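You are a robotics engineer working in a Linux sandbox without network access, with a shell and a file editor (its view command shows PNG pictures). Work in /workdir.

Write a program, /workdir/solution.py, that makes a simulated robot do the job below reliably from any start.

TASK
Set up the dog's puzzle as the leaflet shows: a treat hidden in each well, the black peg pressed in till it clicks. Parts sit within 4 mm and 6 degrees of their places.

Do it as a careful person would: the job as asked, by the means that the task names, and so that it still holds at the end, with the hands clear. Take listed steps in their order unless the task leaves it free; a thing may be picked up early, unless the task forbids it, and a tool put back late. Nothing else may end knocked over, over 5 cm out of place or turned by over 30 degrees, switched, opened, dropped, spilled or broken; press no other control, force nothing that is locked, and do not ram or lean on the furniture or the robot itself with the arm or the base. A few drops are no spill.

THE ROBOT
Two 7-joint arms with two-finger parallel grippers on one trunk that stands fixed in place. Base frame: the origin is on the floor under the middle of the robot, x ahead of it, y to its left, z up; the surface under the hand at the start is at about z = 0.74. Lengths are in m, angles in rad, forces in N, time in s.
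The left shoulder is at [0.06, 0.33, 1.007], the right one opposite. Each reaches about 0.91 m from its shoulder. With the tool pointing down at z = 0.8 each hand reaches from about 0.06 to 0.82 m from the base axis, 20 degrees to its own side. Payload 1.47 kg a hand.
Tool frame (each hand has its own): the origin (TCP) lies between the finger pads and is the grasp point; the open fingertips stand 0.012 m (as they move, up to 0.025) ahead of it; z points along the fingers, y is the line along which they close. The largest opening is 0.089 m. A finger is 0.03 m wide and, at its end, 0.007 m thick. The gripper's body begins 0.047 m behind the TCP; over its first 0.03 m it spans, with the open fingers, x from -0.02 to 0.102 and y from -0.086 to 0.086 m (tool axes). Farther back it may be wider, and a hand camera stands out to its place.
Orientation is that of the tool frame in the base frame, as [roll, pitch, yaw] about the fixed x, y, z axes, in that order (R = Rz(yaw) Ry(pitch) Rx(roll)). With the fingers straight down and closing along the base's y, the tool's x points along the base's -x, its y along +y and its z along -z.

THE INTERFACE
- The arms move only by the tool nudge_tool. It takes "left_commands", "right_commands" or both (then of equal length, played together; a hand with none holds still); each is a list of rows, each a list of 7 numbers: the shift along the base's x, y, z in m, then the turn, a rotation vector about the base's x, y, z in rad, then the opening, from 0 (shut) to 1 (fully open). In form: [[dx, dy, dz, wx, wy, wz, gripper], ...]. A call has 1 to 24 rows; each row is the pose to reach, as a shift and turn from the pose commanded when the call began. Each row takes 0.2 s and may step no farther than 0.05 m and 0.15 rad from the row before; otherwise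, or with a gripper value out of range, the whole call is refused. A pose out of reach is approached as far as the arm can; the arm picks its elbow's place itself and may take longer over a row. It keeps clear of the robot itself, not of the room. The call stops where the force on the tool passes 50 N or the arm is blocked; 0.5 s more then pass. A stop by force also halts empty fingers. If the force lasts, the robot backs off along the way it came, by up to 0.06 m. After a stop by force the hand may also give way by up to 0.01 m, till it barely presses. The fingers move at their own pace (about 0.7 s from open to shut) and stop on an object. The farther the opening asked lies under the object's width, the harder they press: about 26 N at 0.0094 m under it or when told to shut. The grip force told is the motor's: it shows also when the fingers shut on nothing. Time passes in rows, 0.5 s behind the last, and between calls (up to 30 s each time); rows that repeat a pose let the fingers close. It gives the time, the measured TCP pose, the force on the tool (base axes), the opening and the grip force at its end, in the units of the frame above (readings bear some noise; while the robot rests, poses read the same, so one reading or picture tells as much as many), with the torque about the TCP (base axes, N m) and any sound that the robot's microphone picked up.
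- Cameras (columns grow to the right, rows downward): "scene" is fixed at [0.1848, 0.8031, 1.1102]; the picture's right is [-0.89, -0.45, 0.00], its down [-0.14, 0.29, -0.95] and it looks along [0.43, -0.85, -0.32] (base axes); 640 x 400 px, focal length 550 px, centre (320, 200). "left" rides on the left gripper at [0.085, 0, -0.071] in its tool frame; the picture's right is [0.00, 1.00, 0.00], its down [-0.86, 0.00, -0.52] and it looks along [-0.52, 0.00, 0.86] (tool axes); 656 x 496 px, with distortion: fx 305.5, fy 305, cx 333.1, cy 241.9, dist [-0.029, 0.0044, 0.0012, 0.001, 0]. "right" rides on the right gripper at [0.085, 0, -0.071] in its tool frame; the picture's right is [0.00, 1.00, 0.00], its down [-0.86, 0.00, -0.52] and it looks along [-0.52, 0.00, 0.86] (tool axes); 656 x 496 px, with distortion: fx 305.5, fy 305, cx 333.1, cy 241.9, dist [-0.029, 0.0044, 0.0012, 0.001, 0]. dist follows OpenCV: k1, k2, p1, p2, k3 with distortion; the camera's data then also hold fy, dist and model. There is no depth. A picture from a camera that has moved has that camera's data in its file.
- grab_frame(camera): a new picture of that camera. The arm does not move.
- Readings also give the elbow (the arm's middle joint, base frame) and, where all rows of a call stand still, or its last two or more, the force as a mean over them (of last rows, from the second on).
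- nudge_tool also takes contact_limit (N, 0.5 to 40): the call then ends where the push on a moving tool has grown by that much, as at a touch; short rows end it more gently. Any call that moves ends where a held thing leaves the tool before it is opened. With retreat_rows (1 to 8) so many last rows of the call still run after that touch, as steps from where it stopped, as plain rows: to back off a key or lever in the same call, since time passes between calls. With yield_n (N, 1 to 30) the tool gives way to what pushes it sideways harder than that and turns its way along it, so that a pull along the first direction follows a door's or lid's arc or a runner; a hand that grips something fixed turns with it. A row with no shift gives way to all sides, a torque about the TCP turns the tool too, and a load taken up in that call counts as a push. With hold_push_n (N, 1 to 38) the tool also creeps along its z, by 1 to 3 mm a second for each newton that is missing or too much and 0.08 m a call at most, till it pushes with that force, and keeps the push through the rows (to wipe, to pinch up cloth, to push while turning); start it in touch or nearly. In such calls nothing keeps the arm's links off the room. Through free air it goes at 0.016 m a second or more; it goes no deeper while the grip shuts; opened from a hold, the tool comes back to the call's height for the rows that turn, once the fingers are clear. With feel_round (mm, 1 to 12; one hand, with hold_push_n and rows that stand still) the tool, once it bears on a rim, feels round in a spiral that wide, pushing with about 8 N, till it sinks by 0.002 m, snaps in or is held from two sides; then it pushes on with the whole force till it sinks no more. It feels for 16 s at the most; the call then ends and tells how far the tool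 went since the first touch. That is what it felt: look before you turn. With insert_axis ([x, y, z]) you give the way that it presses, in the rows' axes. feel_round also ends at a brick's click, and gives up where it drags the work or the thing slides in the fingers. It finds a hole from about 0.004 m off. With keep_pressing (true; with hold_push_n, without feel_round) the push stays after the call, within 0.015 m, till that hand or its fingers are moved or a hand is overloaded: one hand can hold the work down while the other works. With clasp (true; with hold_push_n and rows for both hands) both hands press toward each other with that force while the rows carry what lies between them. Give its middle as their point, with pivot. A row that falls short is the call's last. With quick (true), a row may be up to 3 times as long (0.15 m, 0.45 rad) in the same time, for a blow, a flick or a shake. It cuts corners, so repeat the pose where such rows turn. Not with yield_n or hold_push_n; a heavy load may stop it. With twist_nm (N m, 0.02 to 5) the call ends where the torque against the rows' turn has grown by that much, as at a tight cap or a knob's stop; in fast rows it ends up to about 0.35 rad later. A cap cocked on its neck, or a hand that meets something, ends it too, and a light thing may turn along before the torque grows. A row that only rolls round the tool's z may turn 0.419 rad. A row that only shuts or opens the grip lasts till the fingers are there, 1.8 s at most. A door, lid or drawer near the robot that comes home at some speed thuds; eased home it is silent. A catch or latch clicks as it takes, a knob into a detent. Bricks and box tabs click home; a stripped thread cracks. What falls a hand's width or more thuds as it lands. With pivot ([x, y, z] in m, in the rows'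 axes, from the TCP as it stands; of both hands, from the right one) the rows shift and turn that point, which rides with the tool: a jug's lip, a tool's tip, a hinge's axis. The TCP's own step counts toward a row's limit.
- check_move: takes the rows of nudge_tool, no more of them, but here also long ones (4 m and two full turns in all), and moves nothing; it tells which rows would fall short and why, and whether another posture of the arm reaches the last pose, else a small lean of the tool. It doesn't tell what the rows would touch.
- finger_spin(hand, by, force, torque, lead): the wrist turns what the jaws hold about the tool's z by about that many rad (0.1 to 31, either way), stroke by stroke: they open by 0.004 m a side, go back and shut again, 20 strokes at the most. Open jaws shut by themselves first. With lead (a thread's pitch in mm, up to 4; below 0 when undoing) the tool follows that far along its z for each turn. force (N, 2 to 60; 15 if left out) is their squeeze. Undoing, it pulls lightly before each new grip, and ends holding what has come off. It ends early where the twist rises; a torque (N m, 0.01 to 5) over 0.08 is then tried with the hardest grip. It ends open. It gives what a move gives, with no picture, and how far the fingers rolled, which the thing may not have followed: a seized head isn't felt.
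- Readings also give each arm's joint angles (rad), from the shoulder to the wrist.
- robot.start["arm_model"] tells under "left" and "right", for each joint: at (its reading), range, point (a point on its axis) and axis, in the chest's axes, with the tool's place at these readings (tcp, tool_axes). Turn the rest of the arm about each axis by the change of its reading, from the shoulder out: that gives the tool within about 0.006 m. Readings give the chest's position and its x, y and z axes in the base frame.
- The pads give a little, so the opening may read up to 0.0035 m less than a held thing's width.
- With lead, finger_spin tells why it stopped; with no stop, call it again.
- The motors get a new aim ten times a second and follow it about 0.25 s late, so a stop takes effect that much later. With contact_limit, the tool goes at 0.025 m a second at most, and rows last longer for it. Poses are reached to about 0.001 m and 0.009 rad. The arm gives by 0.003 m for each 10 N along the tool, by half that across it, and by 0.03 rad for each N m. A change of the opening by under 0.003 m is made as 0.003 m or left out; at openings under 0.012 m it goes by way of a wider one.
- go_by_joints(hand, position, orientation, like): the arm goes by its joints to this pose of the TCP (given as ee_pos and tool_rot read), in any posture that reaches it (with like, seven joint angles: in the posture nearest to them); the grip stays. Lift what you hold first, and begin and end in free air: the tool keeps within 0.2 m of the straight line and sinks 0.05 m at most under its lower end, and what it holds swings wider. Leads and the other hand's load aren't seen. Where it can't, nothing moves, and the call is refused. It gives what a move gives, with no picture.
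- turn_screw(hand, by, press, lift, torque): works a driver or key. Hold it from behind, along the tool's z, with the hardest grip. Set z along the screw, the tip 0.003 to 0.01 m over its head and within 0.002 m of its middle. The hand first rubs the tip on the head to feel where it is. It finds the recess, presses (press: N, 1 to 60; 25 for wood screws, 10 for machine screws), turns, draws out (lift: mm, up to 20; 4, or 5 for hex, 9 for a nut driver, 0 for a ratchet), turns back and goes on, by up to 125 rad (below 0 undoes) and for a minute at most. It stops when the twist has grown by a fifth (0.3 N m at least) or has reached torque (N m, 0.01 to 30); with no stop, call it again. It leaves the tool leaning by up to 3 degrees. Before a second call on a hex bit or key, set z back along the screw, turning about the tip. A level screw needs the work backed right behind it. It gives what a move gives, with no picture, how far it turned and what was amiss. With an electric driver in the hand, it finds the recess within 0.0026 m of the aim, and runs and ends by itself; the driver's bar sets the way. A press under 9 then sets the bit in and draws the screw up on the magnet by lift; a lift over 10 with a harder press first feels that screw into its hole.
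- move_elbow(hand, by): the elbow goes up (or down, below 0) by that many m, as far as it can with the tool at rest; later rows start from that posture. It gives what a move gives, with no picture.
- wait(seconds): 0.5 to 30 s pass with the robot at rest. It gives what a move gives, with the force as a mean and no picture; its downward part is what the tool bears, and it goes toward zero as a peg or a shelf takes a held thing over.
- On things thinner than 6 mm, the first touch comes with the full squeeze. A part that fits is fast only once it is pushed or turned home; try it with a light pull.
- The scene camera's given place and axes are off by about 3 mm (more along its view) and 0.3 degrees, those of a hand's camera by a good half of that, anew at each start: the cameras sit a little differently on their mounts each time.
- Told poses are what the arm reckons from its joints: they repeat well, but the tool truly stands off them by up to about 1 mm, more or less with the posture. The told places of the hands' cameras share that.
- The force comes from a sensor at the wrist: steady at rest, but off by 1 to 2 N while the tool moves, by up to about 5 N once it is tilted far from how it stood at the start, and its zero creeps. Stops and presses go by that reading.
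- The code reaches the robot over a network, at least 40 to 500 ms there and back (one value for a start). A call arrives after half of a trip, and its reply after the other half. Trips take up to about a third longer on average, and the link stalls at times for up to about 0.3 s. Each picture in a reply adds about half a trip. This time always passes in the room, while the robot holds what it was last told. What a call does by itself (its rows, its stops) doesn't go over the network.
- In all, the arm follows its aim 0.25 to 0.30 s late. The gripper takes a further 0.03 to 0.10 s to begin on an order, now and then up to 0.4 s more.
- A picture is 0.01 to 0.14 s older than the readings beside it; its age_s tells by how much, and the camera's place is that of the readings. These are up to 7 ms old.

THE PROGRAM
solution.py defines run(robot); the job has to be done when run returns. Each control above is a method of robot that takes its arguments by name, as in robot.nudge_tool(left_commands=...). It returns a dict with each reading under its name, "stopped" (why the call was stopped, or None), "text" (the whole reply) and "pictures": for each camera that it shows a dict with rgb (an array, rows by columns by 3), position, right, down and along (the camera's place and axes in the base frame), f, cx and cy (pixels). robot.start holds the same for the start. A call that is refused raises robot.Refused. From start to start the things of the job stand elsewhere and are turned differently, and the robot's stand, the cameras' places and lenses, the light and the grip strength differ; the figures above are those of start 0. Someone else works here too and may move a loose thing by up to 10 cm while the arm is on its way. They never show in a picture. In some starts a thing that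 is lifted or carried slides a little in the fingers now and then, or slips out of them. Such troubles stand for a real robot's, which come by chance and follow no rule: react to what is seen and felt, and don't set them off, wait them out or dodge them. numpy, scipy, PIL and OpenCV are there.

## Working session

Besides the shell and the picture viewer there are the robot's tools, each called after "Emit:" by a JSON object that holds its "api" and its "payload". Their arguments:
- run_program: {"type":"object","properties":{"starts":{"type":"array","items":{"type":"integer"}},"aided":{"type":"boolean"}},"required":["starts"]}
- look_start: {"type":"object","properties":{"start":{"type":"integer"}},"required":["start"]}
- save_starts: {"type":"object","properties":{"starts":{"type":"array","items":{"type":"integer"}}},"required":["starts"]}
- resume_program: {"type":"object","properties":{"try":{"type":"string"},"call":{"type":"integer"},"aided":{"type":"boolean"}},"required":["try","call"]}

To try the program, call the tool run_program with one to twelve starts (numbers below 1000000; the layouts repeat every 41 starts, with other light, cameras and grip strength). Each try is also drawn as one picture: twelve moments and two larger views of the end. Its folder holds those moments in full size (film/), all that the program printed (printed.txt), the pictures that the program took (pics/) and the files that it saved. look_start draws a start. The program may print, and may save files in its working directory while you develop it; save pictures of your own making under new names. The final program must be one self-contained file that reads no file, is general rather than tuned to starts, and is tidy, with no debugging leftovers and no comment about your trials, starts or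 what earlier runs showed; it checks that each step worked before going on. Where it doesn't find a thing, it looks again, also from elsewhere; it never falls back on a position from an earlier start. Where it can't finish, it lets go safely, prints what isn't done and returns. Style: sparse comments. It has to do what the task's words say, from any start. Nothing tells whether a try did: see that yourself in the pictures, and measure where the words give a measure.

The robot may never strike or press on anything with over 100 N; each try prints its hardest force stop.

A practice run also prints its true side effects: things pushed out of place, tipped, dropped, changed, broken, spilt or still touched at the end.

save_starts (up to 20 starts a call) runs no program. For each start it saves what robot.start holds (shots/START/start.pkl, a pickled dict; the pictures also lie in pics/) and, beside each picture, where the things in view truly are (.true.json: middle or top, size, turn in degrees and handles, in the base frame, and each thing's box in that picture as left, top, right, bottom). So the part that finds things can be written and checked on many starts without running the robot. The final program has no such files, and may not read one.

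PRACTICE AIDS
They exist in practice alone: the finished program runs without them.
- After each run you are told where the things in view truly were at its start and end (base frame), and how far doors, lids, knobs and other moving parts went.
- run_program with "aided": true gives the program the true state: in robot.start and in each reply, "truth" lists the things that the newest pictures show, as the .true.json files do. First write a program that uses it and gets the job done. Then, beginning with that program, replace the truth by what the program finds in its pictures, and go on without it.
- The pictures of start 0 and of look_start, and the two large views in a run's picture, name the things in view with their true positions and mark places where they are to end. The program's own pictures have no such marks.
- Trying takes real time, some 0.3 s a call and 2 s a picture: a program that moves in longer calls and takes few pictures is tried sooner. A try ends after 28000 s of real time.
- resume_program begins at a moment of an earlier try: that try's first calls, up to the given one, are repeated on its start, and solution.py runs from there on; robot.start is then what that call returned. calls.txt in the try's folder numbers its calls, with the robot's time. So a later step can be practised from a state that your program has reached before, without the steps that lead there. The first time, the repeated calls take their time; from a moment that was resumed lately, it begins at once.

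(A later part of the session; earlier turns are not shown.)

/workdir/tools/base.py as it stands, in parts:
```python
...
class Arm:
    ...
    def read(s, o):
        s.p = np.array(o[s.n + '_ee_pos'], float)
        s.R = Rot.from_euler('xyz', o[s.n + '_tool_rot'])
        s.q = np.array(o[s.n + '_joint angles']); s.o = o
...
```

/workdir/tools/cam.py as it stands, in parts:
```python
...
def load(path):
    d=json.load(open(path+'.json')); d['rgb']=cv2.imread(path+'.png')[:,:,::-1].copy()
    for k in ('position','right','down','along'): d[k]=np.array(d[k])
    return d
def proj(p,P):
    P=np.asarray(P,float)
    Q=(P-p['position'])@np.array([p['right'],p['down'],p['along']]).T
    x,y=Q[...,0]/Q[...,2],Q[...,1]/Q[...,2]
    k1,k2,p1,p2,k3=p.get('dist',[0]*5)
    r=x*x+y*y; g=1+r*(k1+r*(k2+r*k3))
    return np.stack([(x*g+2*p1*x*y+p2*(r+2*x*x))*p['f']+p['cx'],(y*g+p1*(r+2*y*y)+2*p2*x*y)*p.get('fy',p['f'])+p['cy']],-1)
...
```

View /workdir/view/a.png

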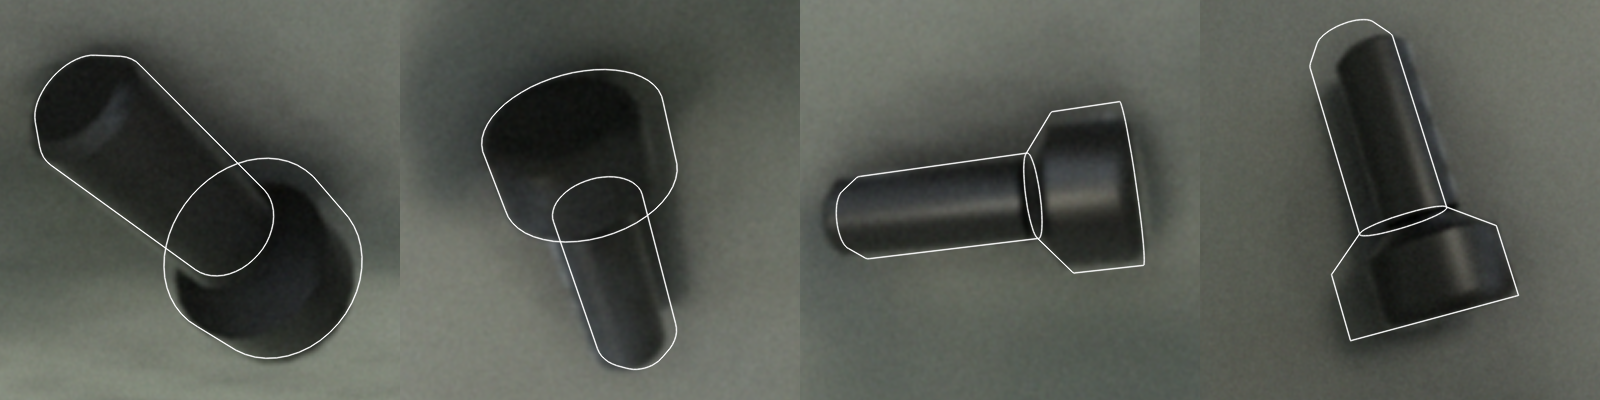

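```bash
mkdir -p /workdir/src; cd /workdir; cat > src/a_model.py <<'E'
"""Sets up the dog puzzle in the leaflet's order: treats, sliders, peg, treats, lids."""
import cv2
import numpy as np
from scipy.spatial.transform import Rotation

MM = 0.001
PI = np.pi
UP = np.array([0.0, 0.0, 1.0])
TABLE_Z = 0.74
CAMERA = np.array([0.085, 0.0, -0.071])
CAMERA_PITCH = 0.544


class Trouble(Exception):
    """A step did not work out."""


# ---------------------------------------------------------------- geometry

def frame(p=(0, 0, 0), w=(0, 0, 0)):
    T = np.eye(4)
    T[:3, :3] = cv2.Rodrigues(np.array(w, float))[0]
    T[:3, 3] = p
    return T


def apply(T, P):
    return np.asarray(P) @ T[:3, :3].T + T[:3, 3]


def inverse(T):
    return np.linalg.inv(T)


def wrap(angle, period=2 * PI):
    return (angle + period / 2) % period - period / 2


def heading(v):
    return np.arctan2(v[..., 1], v[..., 0])


def norm(v):
    return np.linalg.norm(v, axis=-1)


def lean(T):
    return np.arccos(np.clip(T[2, 2], -1, 1))


def tool_axes(pose):
    """Axes of a pose (x, y, z, yaw, tilt): the camera faces yaw, the fingers swing to it by tilt."""
    c, s = np.cos(pose[..., 3]), np.sin(pose[..., 3])
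    ct, st = np.cos(pose[..., 4]), np.sin(pose[..., 4])
    rows = [[c * ct, s, c * st], [s * ct, -c, s * st], [st, 0 * c, -ct]]
    return np.stack([np.stack(row, -1) for row in rows], -2)


def tool_frame(pose):
    T = frame(pose[:3])
    T[:3, :3] = tool_axes(np.asarray(pose))
    return T


# ---------------------------------------------------------------- shapes, as convex pieces given in mm

def lathe(*profile, at=(0, 0), sides=36):
    a = np.arange(sides) * 2 * PI / sides
    return MM * np.vstack([np.c_[at[0] + r * np.cos(a), at[1] + r * np.sin(a), 0 * a + z] for r, z in profile])


def box(xs, ys, zs, cuts=2):
    return MM * np.array([(x, y, z) for x in np.linspace(*xs, cuts) for y in ys for z in zs], float)


def plate(half_x, half_y, corner, zs):
    a = np.arange(4)[:, None] * PI / 2 + np.linspace(0, PI / 2, 4)
    middles = np.array([(1, 1), (-1, 1), (-1, -1), (1, -1)]) * (half_x - corner, half_y - corner)
    rim = (middles[:, None] + corner * np.stack([np.cos(a), np.sin(a)], -1)).reshape(-1, 2)
    return MM * np.vstack([np.c_[rim, np.full(len(rim), z)] for z in zs])


def fingertip(opening):
    """How far the fingertips stand ahead of the TCP; they swing on 55 mm links."""
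    return np.sqrt(0.055 ** 2 - (opening / 2 - 0.009) ** 2) - 0.030


def finger_pieces(opening):
    w, t = opening / 2 / MM, fingertip(opening) / MM
    one = [box((-15, 15), (w, w + 7), (t - 34, t)),
           box((-10, 10), (w + 1, w + 14), (t - 55, t - 13)),
           np.vstack([box((-15, 15), (w + 4, w + 20), (t - 55, t - 39)), box((-15, 15), (10, 28), (-80, -76))]),
           np.vstack([box((-8, 8), (w + 15, w + 38), (t - 60, t - 52)), box((-8, 8), (27, 43), (-95, -85))])]
    return one + [piece * (1, -1, 1) for piece in one]


FLOOR = 30
CHANNEL_Y = 45
CHANNEL_WELLS = {"green": (-113, CHANNEL_Y), "orange": (-63, CHANNEL_Y), "purple": (-13, CHANNEL_Y)}
ROUND_WELLS = {"blue": (96, -50), "yellow": (0, -50), "red": (-96, -50)}
PEG_HOLE = (26, CHANNEL_Y)
BAY = (105, CHANNEL_Y)
SLAB = np.vstack([plate(150, 95, 5, (0, FLOOR)), box((-140, 140), (-95, 95), (0, FLOOR), 15)])
RAILS = [box((-150, 150), (3, 15), (FLOOR, 41), 15), box((-150, 150), (75, 87), (FLOOR, 41), 15),
         box((-150, 60), (3, 24), (41, 46), 11), box((-150, 60), (66, 87), (41, 46), 11),
         box((-150, -138), (3, 87), (FLOOR, 46))]

SHAPES = {
    "board": [SLAB] + RAILS,
    "slider": [plate(25, 28, 4.5, (0, 7)), lathe((7.5, 7), (7.5, 20)),
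               lathe((7.5, 20), (10, 24), (10, 32), (8.5, 34))],
    "lid": [lathe((16.5, 0), (16.5, 7)), lathe((26, 7), (26, 12)), lathe((8, 12), (8, 25)),
            lathe((8, 25), (10.5, 29), (10.5, 37), (9, 39))],
    "peg": [lathe((5, 0), (6.5, 2), (6.5, 34)), lathe((6.5, 34), (12, 38), (12, 50.5), (10.5, 52))],
    "treat": [plate(8.5, 8.5, 1.5, (0, 16))],
    "block": [plate(25, 25, 2, (0, 18))],
    "leaflet": [MM * np.array([(0.5 * s, y, 0.87 * s) for s in np.linspace(0, 300, 9) for y in (-210, 210)])],
}

# Outlines of the board: colour, whether it lies inside (1) or outside (-1), and pieces.
BOARD_OUTLINES = [("timber", 1, SHAPES["board"]), ("brown", 1, RAILS)] + [
    (colour, side, [lathe((r, FLOOR), at=at, sides=60)])
    for colour, at in ROUND_WELLS.items() for side, r in ((1, 34), (-1, 28))]

# Hue and its half range in degrees, least and most saturation.
COLOURS = {"red": (2, 10, 0.45, 2), "orange": (23, 9, 0.66, 2), "yellow": (48, 8, 0.52, 2),
           "green": (126, 32, 0.25, 2), "blue": (221, 20, 0.3, 2), "purple": (267, 24, 0.27, 2),
           "brown": (17, 12, 0.27, 0.72), "timber": (28, 20, 0.19, 0.7)}


class Thing:
    def __init__(self, name, kind, colour):
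        self.name, self.kind, self.colour = name, kind, colour
        self.pieces = SHAPES[kind]
        self.outlines = BOARD_OUTLINES if kind == "board" else [(colour, 1, self.pieces)]
        self.points = np.vstack(self.pieces)
        self.middle = (self.points.min(0) + self.points.max(0)) / 2
        self.T = None

    @property
    def centre(self):
        return apply(self.T, self.middle)

    def solid(self, T=None):
        return [apply(self.T if T is None else T, piece) for piece in self.pieces]

E
cat > src/b_vision.py <<'E'

# ---------------------------------------------------------------- pictures

def ramp(x, middle, width):
    return np.clip((x - middle) / width + 0.5, 0, 1)


class View:
    """An undistorted hand-camera picture with the table's grey scaled to 1."""

    def __init__(self, picture, tool, opening, mount, grey):
        self.K = np.array([[picture["f"], 0, picture["cx"]],
                           [0, picture.get("fy", picture["f"]), picture["cy"]], [0, 0, 1]])
        rgb = cv2.undistort(picture["rgb"].astype(np.float32), self.K, np.array(picture.get("dist", [0.0] * 5)))
        self.size = rgb.shape[:2]
        self.tool, self.told = tool, frame(picture["position"])
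        self.told[:3, :3] = np.array([picture["right"], picture["down"], picture["along"]]).T
        self.remount(mount)
        self.hand = self.mask([apply(tool, piece) for piece in finger_pieces(opening)], 4)
        self.hand[-int(0.1 * self.size[0]):] = True
        self.grey = self.table_grey(rgb) if grey is None else grey
        self.rgb = cv2.GaussianBlur(rgb / self.grey.astype(np.float32), (0, 0), 0.9)
        self.hsv = cv2.cvtColor(self.rgb, cv2.COLOR_RGB2HSV)
        self.maps = {}

    def remount(self, mount):
        self.T = self.told @ frame(mount[:3], mount[3:])
        self.inv = inverse(self.T)

    def table_grey(self, rgb):
        uv = np.mgrid[4:self.size[1]:6, 4:self.size[0]:6].reshape(2, -1).T
        P = self.on_plane(uv, TABLE_Z)
        uv = uv[(abs(P[:, 0] - 0.53) < 0.3) & (abs(P[:, 1]) < 0.53) & ~self.hand[uv[:, 1], uv[:, 0]]]
        seen = rgb[uv[:, 1], uv[:, 0]]
        return np.median(seen[np.ptp(seen, axis=1) < 0.3 * seen.max(1)], axis=0)

    def project(self, P, inv=None):
        Q = apply(self.inv if inv is None else inv, P) @ self.K.T
        return Q[..., :2] / np.maximum(Q[..., 2:], 1e-3)

    def rays(self, uv):
        return (np.c_[np.atleast_2d(uv), np.ones(len(np.atleast_2d(uv)))] @ inverse(self.K).T) @ self.T[:3, :3].T

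    def on_plane(self, uv, z):
        d = self.rays(uv)
        return self.T[:3, 3] + d * (z - self.T[2, 3]) / np.minimum(d[:, 2:], -1e-3)

    def hull(self, piece):
        piece = piece[apply(self.inv, piece)[:, 2] > 0.015]
        if len(piece) < 3:
            return piece[:0], np.zeros((0, 2))
        uv = self.project(piece)
        order = cv2.convexHull(uv.astype(np.float32), returnPoints=False).ravel()
        return piece[order], uv[order]

    def mask(self, pieces, grow=0):
        mask = np.zeros(self.size, np.uint8)
        for piece in pieces:
            uv = self.hull(piece)[1]
            if len(uv) > 2:
                corners = np.round(uv * 8).astype(np.int32)
                cv2.fillConvexPoly(mask, corners, 1, cv2.LINE_8, 3)
                if grow:
                    cv2.polylines(mask, [corners], True, 1, 2 * grow, cv2.LINE_8, 3)
        return mask.astype(bool)

    def colour(self, name):
        if name not in self.maps:
            h, s, v = cv2.split(self.hsv)
            if name == "black":
                chroma = s * v
                self.maps[name] = ramp(-v, -0.55, 0.6) * ramp(-chroma, -0.14, 0.08)
            elif name == "paper":
                self.maps[name] = ramp(v, 1.25, 0.4) * ramp(-s, -0.2, 0.1)
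            else:
                hue, span, least, most = COLOURS[name]
                self.maps[name] = (ramp(-abs(wrap(h - hue, 360)), -span, 0.5 * span) * ramp(s, least, 0.14)
                                   * ramp(-s, -most, 0.1) * ramp(v, 0.14, 0.1))
        return self.maps[name]

    def sample(self, image, uv):
        flat = np.asarray(uv, np.float32).reshape(-1, uv.shape[-2], 2)
        out = cv2.remap(image.astype(np.float32, copy=False), flat, None, cv2.INTER_LINEAR)
        return out.reshape(uv.shape[:-1] + image.shape[2:])

    def free(self, uv, hidden=None):
        u, v = np.round(uv).astype(int).T
        ok = (u > 3) & (v > 3) & (u < self.size[1] - 4) & (v < self.size[0] - 4)
        ok[ok] = ~(self.hand if hidden is None else hidden)[v[ok], u[ok]]
        return ok

    def outline(self, pieces, spacing):
        """Points on the silhouette of the pieces, and its outward normals in the picture."""
        hulls = [hull for hull in map(self.hull, pieces) if len(hull[0]) > 2]
        sides = []
        for _, uv in hulls:
            edge = np.roll(uv, -1, 0) - uv
            normal = edge[:, ::-1] * (1, -1) / (norm(edge)[:, None] + 1e-9)
            sides.append((normal, (normal * uv).sum(1)))
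        points, normals = [np.zeros((0, 3))], [np.zeros((0, 2))]
        for i, (P, _) in enumerate(hulls):
            edge = np.roll(P, -1, 0) - P
            ends = np.cumsum(norm(edge))
            s = np.arange(spacing / 2, ends[-1], spacing)
            k = np.searchsorted(ends, s)
            Q, n = P[k] + edge[k] * (1 - (ends[k] - s) / norm(edge)[k])[:, None], sides[i][0][k]
            beside = self.project(Q) + 1.5 * n
            keep = np.ones(len(Q), bool)
            for j, (normal, offset) in enumerate(sides):
                if j != i:
                    keep &= (beside @ normal.T - offset).max(1) > 0
            points.append(Q[keep])
            normals.append(n[keep])
        return np.vstack(points), np.vstack(normals)

    def edges(self, thing, T, reach, hidden):
        """Rows of model point, normal, matching picture edge and its strength."""
        found = [np.zeros((0, 8))]
        steps = np.arange(-reach - 3, reach + 4)
        spacing = {"board": 2.5, "leaflet": 5}.get(thing.kind, 0.8) * MM
        for colour, side, pieces in thing.outlines:
            P, n = self.outline([apply(T, piece) for piece in pieces], spacing)
            uv = self.project(P)
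            keep = self.free(uv, hidden)
            P, n, uv = P[keep], n[keep], uv[keep]
            if not len(P):
                continue
            line = uv[:, None] + steps[:, None] * n[:, None]
            inside, rgb = self.sample(self.colour(colour), line), self.sample(self.rgb, line)
            change = rgb[:, 4:-2] - rgb[:, 2:-4]
            if colour == "black":
                slope = np.maximum(change.mean(-1), 0)
                drop = np.minimum(3 * slope, 1) * ramp(inside[:, :-6], 0.2, 0.4)
            else:
                slope = norm(change - 0.8 * change.mean(-1, keepdims=True))
                drop = np.maximum(side * (inside[:, :-6] + inside[:, 1:-5] - inside[:, 5:-1] - inside[:, 6:]) / 2, 0)
            score = slope * drop * np.exp(-0.5 * (steps[3:-3] / reach) ** 2)
            rows, k = np.arange(len(P)), np.clip(score.argmax(1), 1, 2 * reach - 1)
            a, b, c = slope[rows, k - 1], slope[rows, k], slope[rows, k + 1]
            shift = k - reach + np.clip((c - a) / np.maximum(4 * b - 2 * a - 2 * c, 1e-6), -1, 1)
            found.append(np.c_[apply(inverse(T), P), n, uv + shift[:, None] * n, drop[rows, k]])
        return np.vstack(found)

    def misfit(self, edges, T, inv=None):
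        return ((self.project(apply(T, edges[:, :3]), inv) - edges[:, 5:7]) * edges[:, 3:5]).sum(1)


def robust_step(residuals, x, spread, weights, scale):
    """Reweighted Gauss-Newton on pixel residuals, with x held near zero by its spread."""
    free = np.flatnonzero(spread)
    r = residuals(x)
    J = np.stack([(residuals(x + 1e-5 * np.eye(len(x))[i]) - r) / 1e-5 for i in free], 1)
    prior, step = 1 / spread[free] ** 2, np.zeros(len(free))
    for _ in range(3):
        w = 0.25 * weights / (1 + ((r + J @ step) / scale) ** 2)
        step = -np.linalg.solve(J.T @ (J * w[:, None]) + np.diag(prior), J.T @ (w * r) + prior * x[free])
    x = x.copy()
    x[free] += step
    return x


FLAT = (0.02, 0.02, 0.0007, 0, 0, 0.5)
LOOSE = (0.02, 0.02, 0.02, 0.5, 0.5, 0.5)


def fit(thing, T, views, spread=FLAT, reaches=(10, 6, 4, 3), others=(), axes=np.eye(3)):
    """Refines a pose by its outlines; returns it with the share and count of matching points."""
    about = frame(apply(T, thing.middle))
    about[:3, :3] = axes
    rest = inverse(about) @ T
    hidden = [view.hand | view.mask(others, 3) for view in views]
    x, spread = np.zeros(6), np.array(spread, float)

    def pose(x):
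        return about @ frame(x[:3], x[3:]) @ rest

    def residuals(x):
        return np.concatenate([view.misfit(e, pose(x)) for view, e in zip(views, edges)])

    for reach in reaches:
        edges = [view.edges(thing, pose(x), reach, mask) for view, mask in zip(views, hidden)]
        weights = np.concatenate([e[:, 7] for e in edges])
        if len(weights) < 12:
            return T, 0.0, 0
        x = robust_step(residuals, x, spread, weights, reach / 4)
    good = (abs(residuals(x)) < 1.5) & (weights > 0.25)
    return pose(x), good.mean(), good.sum()

E
cat > tools/vis.py <<'E'
import sys,json,glob,os
sys.path.insert(0,'/workdir/tools')
import cam
for f in sorted(glob.glob('/workdir/src/[a-y]_*.py')): exec(compile(open(f).read(),f,'exec'))
NOM=np.eye(4); NOM[:3,:3]=np.array([[0,1,0],[-.856,0,-.517],[-.517,0,.856]]).T; NOM[:3,3]=[0.0847,0,-0.0702]
def view(path,opening=.0888,grey=None,mount=np.zeros(6)):
    p=cam.load(path); T=frame(p['position']); T[:3,:3]=np.array([p['right'],p['down'],p['along']]).T
    return View(p,T@inverse(NOM),opening,mount,grey)
def draw(v,items=(),crop=None,size=400,hand=True):
    im=np.clip(v.rgb[:,:,::-1]*125,0,255).astype(np.uint8); M=np.array([[1.,0,0],[0,1,0]])
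    if crop is not None:
        c,h=crop; s=size/(2*h); M=np.array([[s,0,size/2-s*c[0]],[0,s,size/2-s*c[1]]]); im=cv2.warpAffine(im,M,(size,size),flags=cv2.INTER_CUBIC)
    im=np.ascontiguousarray(im)
    if hand:
        for k in cv2.findContours(v.hand.astype(np.uint8),cv2.RETR_LIST,1)[0]: cv2.polylines(im,[(k[:,0]*M[0,0]+M[:,2]).astype(np.int32)],True,(0,160,255),1)
    for th,T in items:
        for c,sd,ps in th.outlines:
            P,n=v.outline([apply(T,p) for p in ps],.0007)
            for u in v.project(P)*M[0,0]+M[:,2]:
                if 0<=u[0]<im.shape[1]-1 and 0<=u[1]<im.shape[0]-1: im[int(u[1]+.5),int(u[0]+.5)]=(255,255,255)
    return im
def sheet(ims,cols,name='a'):
    ims=list(ims); ims+=[ims[0]*0]*(-len(ims)%cols)
    cv2.imwrite(f'/workdir/view/{name}.png',np.vstack([np.hstack(ims[i:i+cols]) for i in range(0,len(ims),cols)]))
np.set_printoptions(precision=2,suppress=True,linewidth=200)
E
python3 - <<'E'
import sys,time; sys.path.insert(0,'tools')
from vis import *
R='runs/'
g=view('shots/0/pics/000_right').grey; gl=view('shots/0/pics/000_left').grey
for n in ['003_start0/pics/015_right','003_start0/pics/033_right','003_start0/pics/030_right','005_start0/pics/016_right','005_start0/pics/025_right']: print(view(R+n).grey/g)
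B=Thing('b','board',None); T0=frame([.549,-.071,.74],[0,0,np.radians(94)])
ims=[]
for n,o,gg in [('003_start0/pics/015_right',.0888,g),('003_start0/pics/028_right',.0888,g),('005_start0/pics/033_right',.0888,g),('004_start0/pics/018_left',.04,gl),('004_start0/pics/023_left',.018,gl),('004_start0/pics/028_left',0,gl)]:
    v=view(R+n,o,gg); t=time.time(); T,q,c=fit(B,T0,[v],(.02,.02,.004,0,0,.5)); print(T[:3,3]*1000,np.degrees(heading(T[:3,0])),q,c,time.time()-t)
    ims.append(draw(v,[(B,T)]))
sheet(ims,3)
E
```

```text
[0.91 0.91 0.91]
[0.86 0.86 0.86]
[0.8 0.8 0.8]
[1.01 1.02 1.02]
[0.93 0.93 0.95]
[548.41 -73.32 741.05] 94.00554031066103 0.8628048780487805 1132 0.12689852714538574
[547.78 -71.36 739.68] 94.18053574196634 0.8062977099236641 845 0.11139798164367676
[547.57 -71.26 741.22] 93.96896795180575 0.7219858156028369 509 0.09395408630371094
[550.42 -72.13 744.6 ] 94.33952652303245 0.747148288973384 393 0.09201669692993164
[550.21 -72.   744.59] 94.32405485975607 0.7565543071161048 404 0.09554100036621094
[550.17 -72.44 744.85] 94.34577937571693 0.75 402 0.0942239761352539
```

View /workdir/view/a.png

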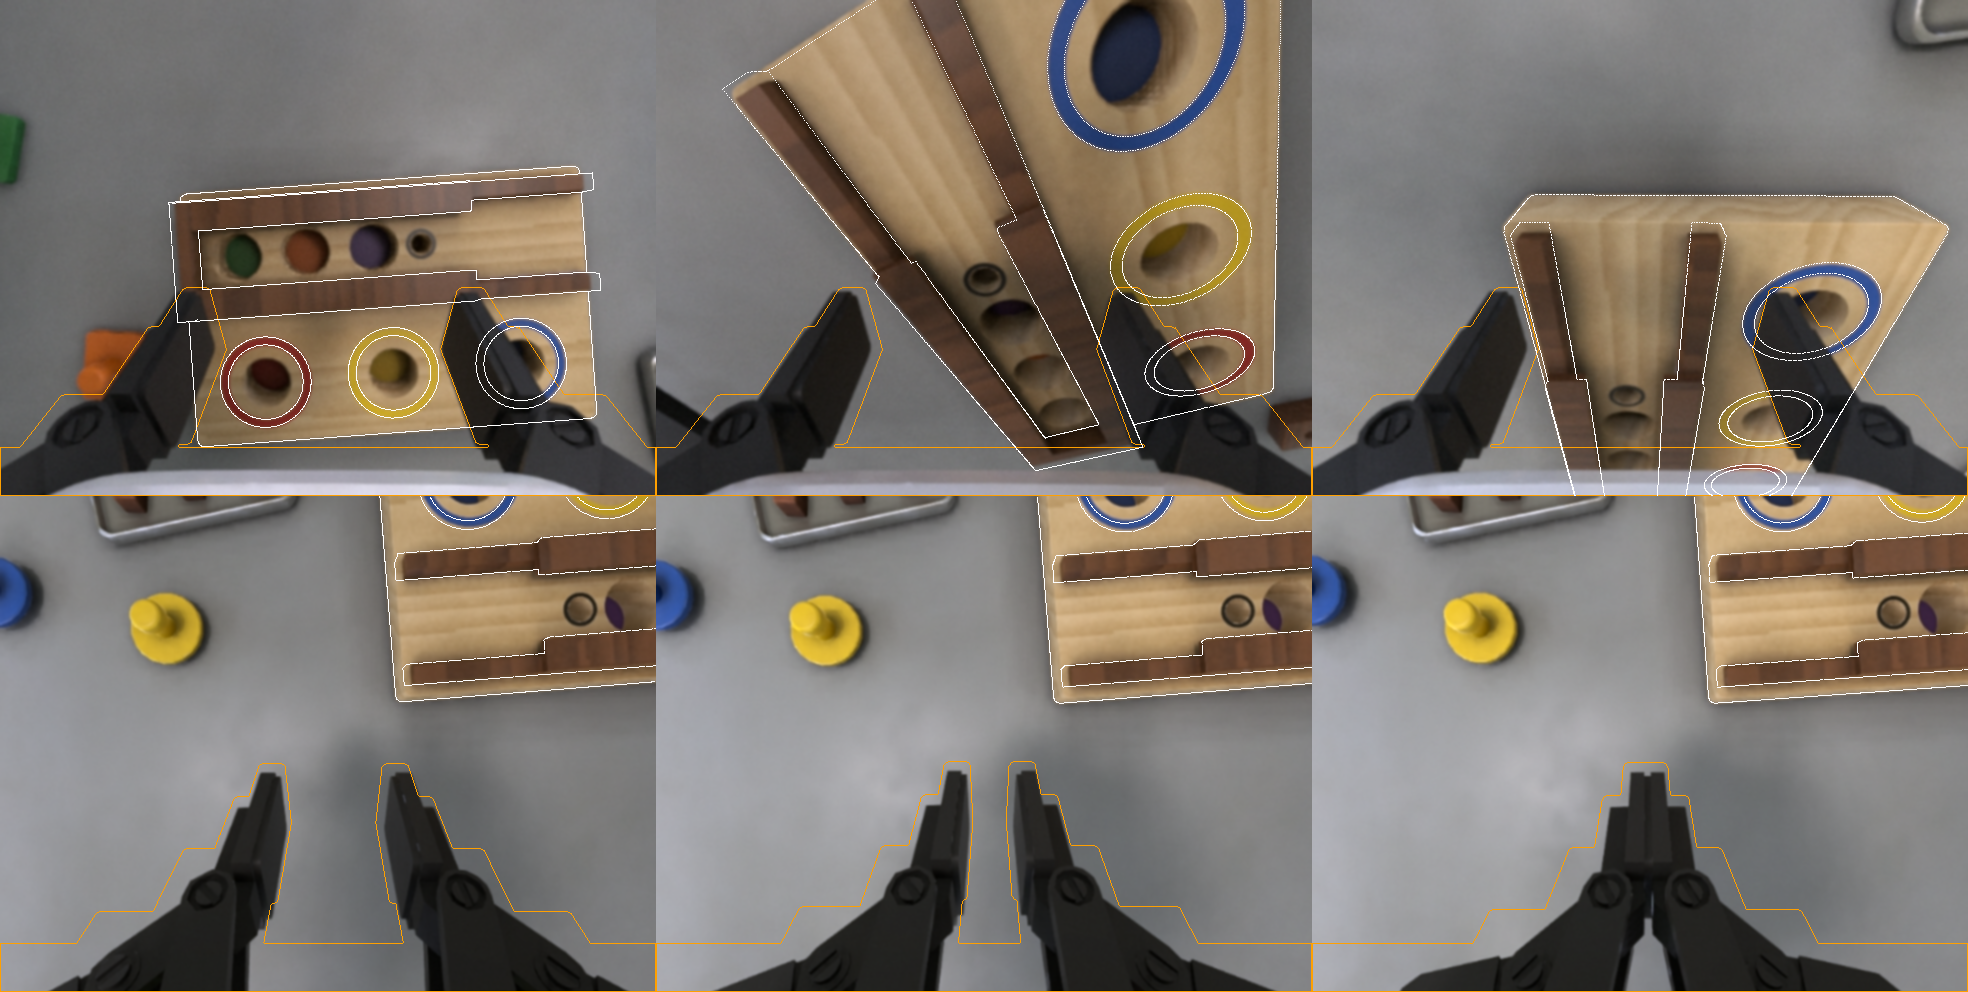

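```bash
cd /workdir; cat > tools/dims.py <<'E'
from vis import *
from scipy.optimize import least_squares
def dims(thing,build,x0,names,views,Ts,posespread,rounds=(8,5,3,3),mount=True):
    ns=len(x0); x=np.r_[x0,np.zeros(6+6*len(views))]
    def pose(x,j): 
        d=x[ns+6+6*j:][:6]*posespread; c=frame(apply(Ts[j],thing.middle)); return c@frame(d[:3],d[3:])@inverse(c)@Ts[j]
    def inv(x,v): m=x[ns:ns+6]*mount*np.array([2,2,2,3,3,3])*1e-3; return inverse(v.told@frame(m[:3],m[3:]))
    for reach in rounds:
        data=[]
        for j,v in enumerate(views):
            v.inv=inv(x,v); outl=build(*x[:ns]); per=[]
            for k,o in enumerate(outl):
                thing.outlines=[o]; per.append(v.edges(thing,pose(x,j),reach,v.hand))
            data.append(per)
        def f(x):
            outl=build(*x[:ns]); r=[]
            for j,v in enumerate(views):
                v.inv=inv(x,v); T=pose(x,j)
                for (c,s,ps),e in zip(outl,data[j]):
                    e=e[e[:,7]>.25][::2]
                    if not len(e): continue
                    D=[]
                    for P in ps:
                        h=v.hull(apply(T,P))[1]
                        if len(h)<3: continue
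                        d=np.roll(h,-1,0)-h; l=norm(d); k=l>1e-3; n=(d[:,::-1]*(1,-1))[k]/l[k,None]
                        D.append((e[:,5:7]@n.T-(h[k]*n).sum(1)).max(1))
                    r.append(np.min(D,0))
            return np.concatenate(r+[x[ns:]*2,(x[:ns]-x0)*.3])
        s=least_squares(f,x,loss='cauchy',f_scale=.7,max_nfev=6,diff_step=None,jac='2-point'); x=s.x
    print(dict(zip(names.split(),np.round(x[:ns],1).tolist())),'mount',x[ns:ns+6]*[2,2,2,3,3,3],np.median(abs(s.fun)))
    thing.outlines=build(*x[:ns])
    for v in views: v.inv=inv(x,v)
    return [pose(x,j) for j in range(len(views))]
E
python3 - <<'E'
import sys,time; sys.path.insert(0,'tools')
from dims import *
g=view('shots/0/pics/000_right').grey
V=[view('runs/'+n+'_right',grey=g) for n in ['003_start0/pics/%s'%k for k in '015 018 020 022 025 028'.split()]+['005_start0/pics/033','005_start0/pics/036']]
B=Thing('b','board',None); T0=frame([.549,-.071,.74],[0,0,np.radians(94)])
def build(F,cy,wi,wo,li,x0,x1,xl,xe,zw,zl,rx,ry,ro,ri,px,pr):
    slab=np.vstack([plate(150,95,5,(0,F)),box((-140,140),(-95,95),(0,F),15)])
    rails=[box((x0,x1),(cy+s*wi,cy+s*wo),(F,zw),15) for s in(1,-1)]+[box((x0,xl),(cy+s*li,cy+s*wo),(zw,zl),11) for s in(1,-1)]+[box((x0,xe),(cy-wo,cy+wo),(F,zl))]
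    return [('timber',1,[slab]+rails),('brown',1,rails)]+[(c,s,[lathe((r,F),at=(k*rx,ry),sides=60)]) for c,k in(('blue',1),('yellow',0),('red',-1)) for s,r in((1,ro),(-1,ri))]+[('black',1,[lathe((pr,F),at=(px,cy))])]
Ts=dims(B,build,np.array([30,45,30,42,21,-147,146,60,-138,41,46,96,-50,34,28,26,11.]),'F cy wi wo li x0 x1 xl xe zw zl rx ry ro ri px pr',V,[T0]*len(V),np.array([.001,.001,.0005,.002,.002,.003]),(5,3,3))
for T in Ts: print(T[:3,3]*1000,np.degrees(heading(T[:3,0])))
ims=[draw(V[i],[(B,Ts[i])],(np.array(c),170),600,False) for i,c in [(2,(350,250)),(3,(200,200)),(5,(260,220))]]
P=Thing('p','peg','black')
V=[view('runs/005_start0/pics/%s_right'%n,grey=g) for n in ['011','022','025']]
T0=frame([.56,-.482,.75],[0,0,np.radians(-12)])@frame(w=[0,np.radians(82.5),0])@frame([0,0,-.026])
T0s=[fit(P,T0,[v],(.01,.01,.001,0,0,.2),(14,10,6,4))[0] for v in V]
Ts=dims(P,lambda r0,z0,rs,z1,rh,z2,z3,rt,H:[('black',1,[lathe((r0,0),(rs,z0),(rs,z1)),lathe((rs,z1),(rh,z2),(rh,z3),(rt,H))])],np.array([5,2,6.5,34,12,38,50.5,10.5,52]),'r0 z0 rs z1 rh z2 z3 rt H',V,T0s,np.array([.002,.002,.0005,.01,.01,.05]),(5,3,3),False)
ims+=[draw(v,[(P,T)],(v.project(apply(T,P.middle)),80),600,False) for v,T in zip(V,Ts)]
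sheet(ims,3)
E
```

```text
{'F': 31.2, 'cy': 44.9, 'wi': 29.0, 'wo': 42.0, 'li': 21.2, 'x0': -146.9, 'x1': 145.3, 'xl': 60.3, 'xe': -137.9, 'zw': 40.2, 'zl': 45.1, 'rx': 95.2, 'ry': -50.3, 'ro': 33.9, 'ri': 27.7, 'px': 27.3, 'pr': 11.3} mount [ 2.08  0.29 -0.24  0.16 -0.91 -0.73] 0.22238933201897737
[548.61 -71.65 740.12] 94.03819405621186
[549.12 -71.22 740.43] 94.0174128216653
[548.95 -71.48 740.48] 94.00667052179536
[549.45 -71.02 740.43] 93.99468049567314
[548.44 -71.2  739.16] 94.09644076861692
[548.99 -71.32 739.26] 94.01387076320378
[549.29 -71.48 740.3 ] 93.97492002298004
[549.15 -71.85 739.91] 93.95760973866217
{'r0': 5.1, 'z0': 1.5, 'rs': 6.4, 'z1': 43.0, 'rh': 11.4, 'z2': 38.7, 'z3': 50.3, 'rt': 10.9, 'H': 51.3} mount [-0. -0.  0. -0.  0. -0.] 0.20955952383226872
```

View /workdir/view/a.png

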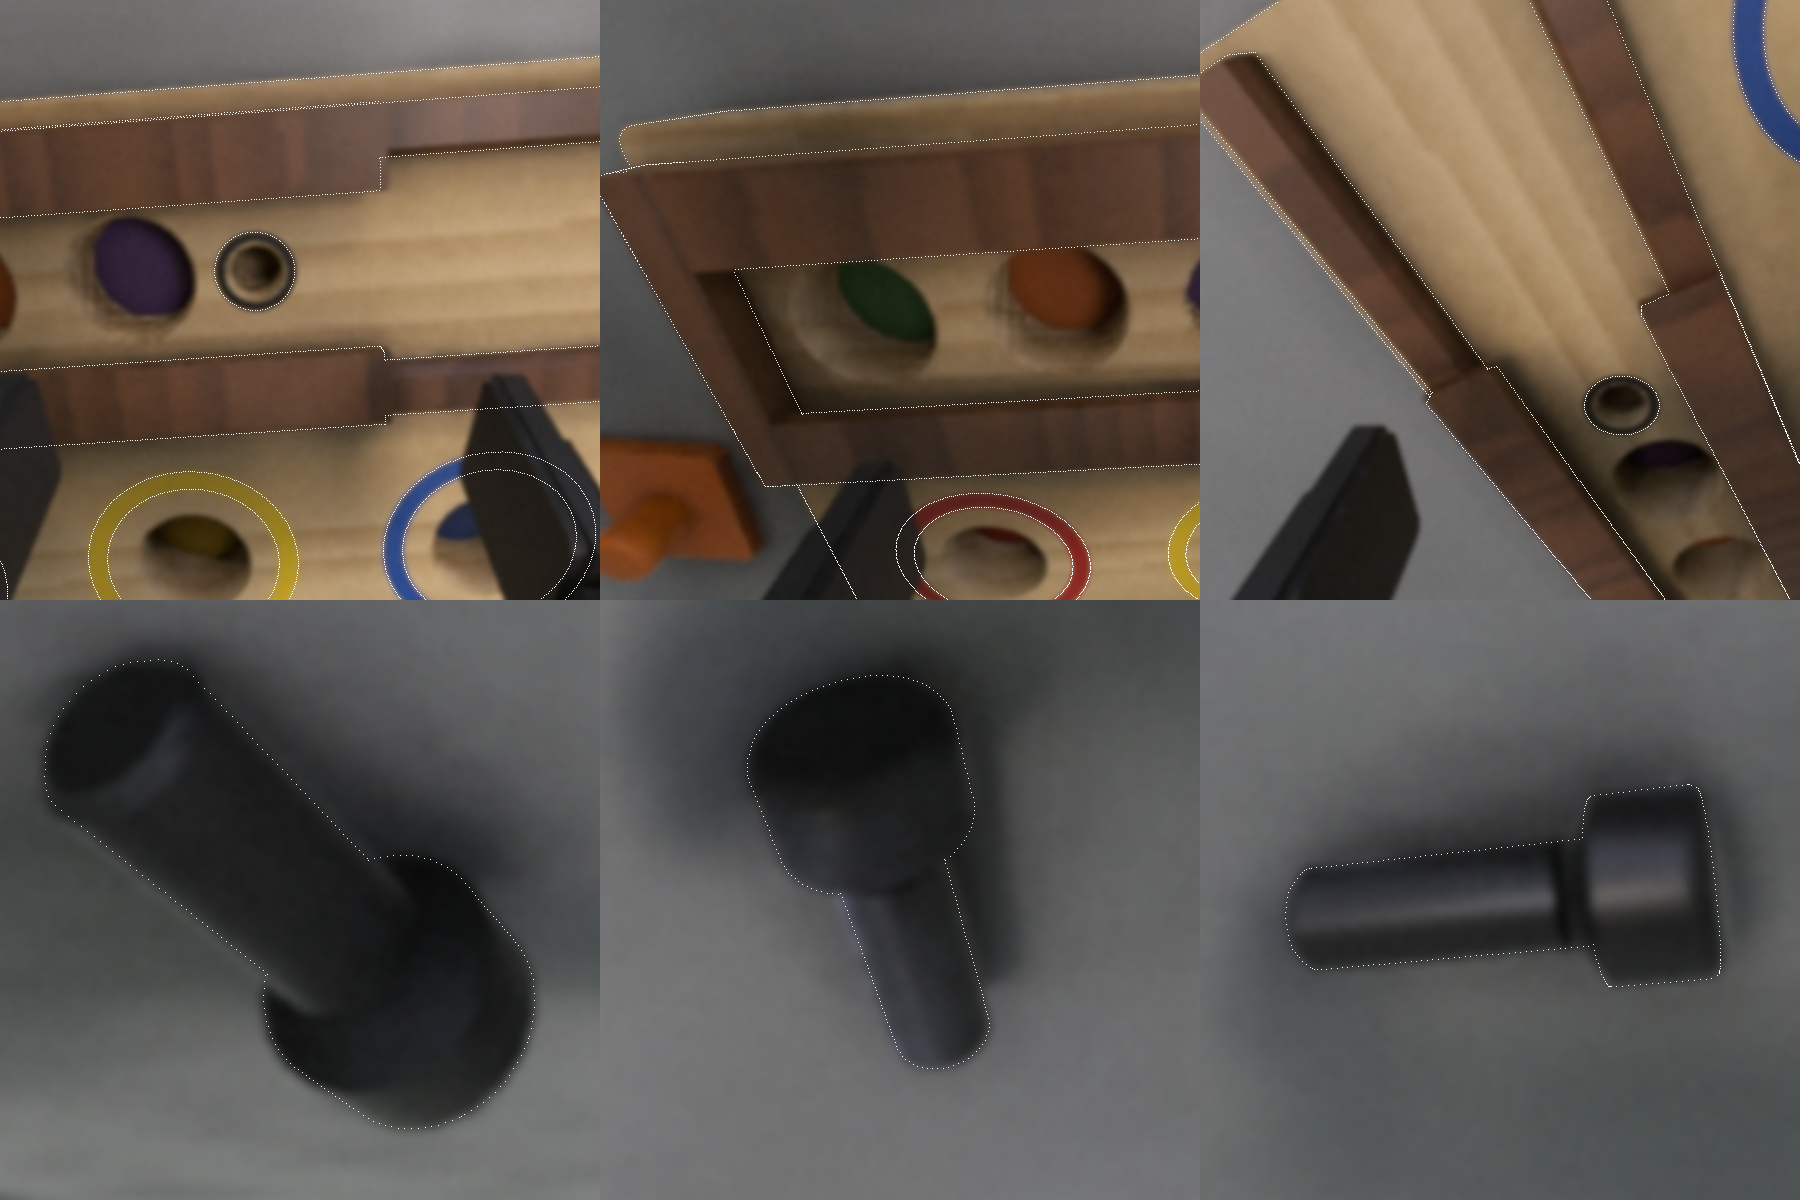

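```bash
cd /workdir; python3 - <<'E'
import re
s=open('src/a_model.py').read()
s=s.replace('FLOOR = 30','FLOOR = 32').replace('(96, -50)','(95, -50)').replace('(-96, -50)','(-95, -50)').replace('PEG_HOLE = (26,','PEG_HOLE = (27,')
s=s.replace('''RAILS = [box((-150, 150), (3, 15), (FLOOR, 41), 15), box((-150, 150), (75, 87), (FLOOR, 41), 15),
         box((-150, 60), (3, 24), (41, 46), 11), box((-150, 60), (66, 87), (41, 46), 11),
         box((-150, -138), (3, 87), (FLOOR, 46))]''','''RAILS = [box((-147, 145), (3, 16), (FLOOR, 41), 15), box((-147, 145), (74, 87), (FLOOR, 41), 15),
         box((-147, 60), (3, 24), (41, 46), 11), box((-147, 60), (66, 87), (41, 46), 11),
         box((-147, -138), (3, 87), (FLOOR, 46))]''')
s=s.replace('[lathe((5, 0), (6.5, 2), (6.5, 34)), lathe((6.5, 34), (12, 38), (12, 50.5), (10.5, 52))]','[lathe((5, 0), (6.5, 1.7), (6.5, 37)), lathe((6.5, 36.5), (11.7, 39), (11.7, 50.7), (10.7, 52))]')
open('src/a_model.py','w').write(s)
E
python3 - <<'E'
import sys,time; sys.path.insert(0,'tools')
from vis import *
g=view('shots/0/pics/000_right').grey
B=Thing('b','board',None); T0=frame([.549,-.071,.74],[0,0,np.radians(94)])
ims=[]
for n in ['015','018','020']:
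    v=view(f'runs/003_start0/pics/{n}_right',grey=g); T,q,c=fit(B,T0,[v],(.02,.02,.004,.01,.01,.5)); print(T[:3,3],q)
    X,Y=np.meshgrid(np.arange(-145,50,.125),np.arange(70,20,-.125)); uv=v.project(apply(T,np.stack([X,Y,0*X+32],-1)*MM))
    im=np.clip(v.sample(v.rgb,uv)[:,:,::-1]*150,0,255).astype(np.uint8).copy()
    for x,r in [(-112.5,18),(-62,18),(-11.5,18),(27,7),(27,9)]: cv2.circle(im,(int((x+145)*8),200),r*8,(255,255,255),1)
    ims.append(im)
sheet(ims,1)
# side view of the gripper in tool coordinates
p=cam.load('runs/004_start0/pics/019_scene'); T=tool_frame(np.array([.38,.12,.88,0,.54]))
X,Z=np.meshgrid(np.arange(-140,140,.5),np.arange(-300,40,.5)); uv=cam.proj(p,apply(T,np.stack([X,0*X,Z],-1)*MM)).astype(np.float32)
im=cv2.remap(p['rgb'][:,:,::-1],uv[...,0],uv[...,1],cv2.INTER_CUBIC); o=im.copy()
for k in range(-300,141,20):
    c=(0,0,255) if k%100==0 else (255,255,0)
    cv2.line(o,((k+140)*2,0),((k+140)*2,999),c); cv2.line(o,(0,(k+300)*2),(999,(k+300)*2),c)
a=cv2.imread('view/a.png'); im=cv2.addWeighted(im,.7,o,.3,0); a=cv2.resize(a,(int(a.shape[1]*680/a.shape[0]),680),interpolation=cv2.INTER_AREA)
cv2.imwrite('view/a.png',np.hstack([a,im]))
E
```

```text
[ 0.55 -0.07  0.74] 0.9607535321821036
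[ 0.55 -0.07  0.74] 0.9558441558441558
[ 0.55 -0.07  0.74] 0.953763440860215
```

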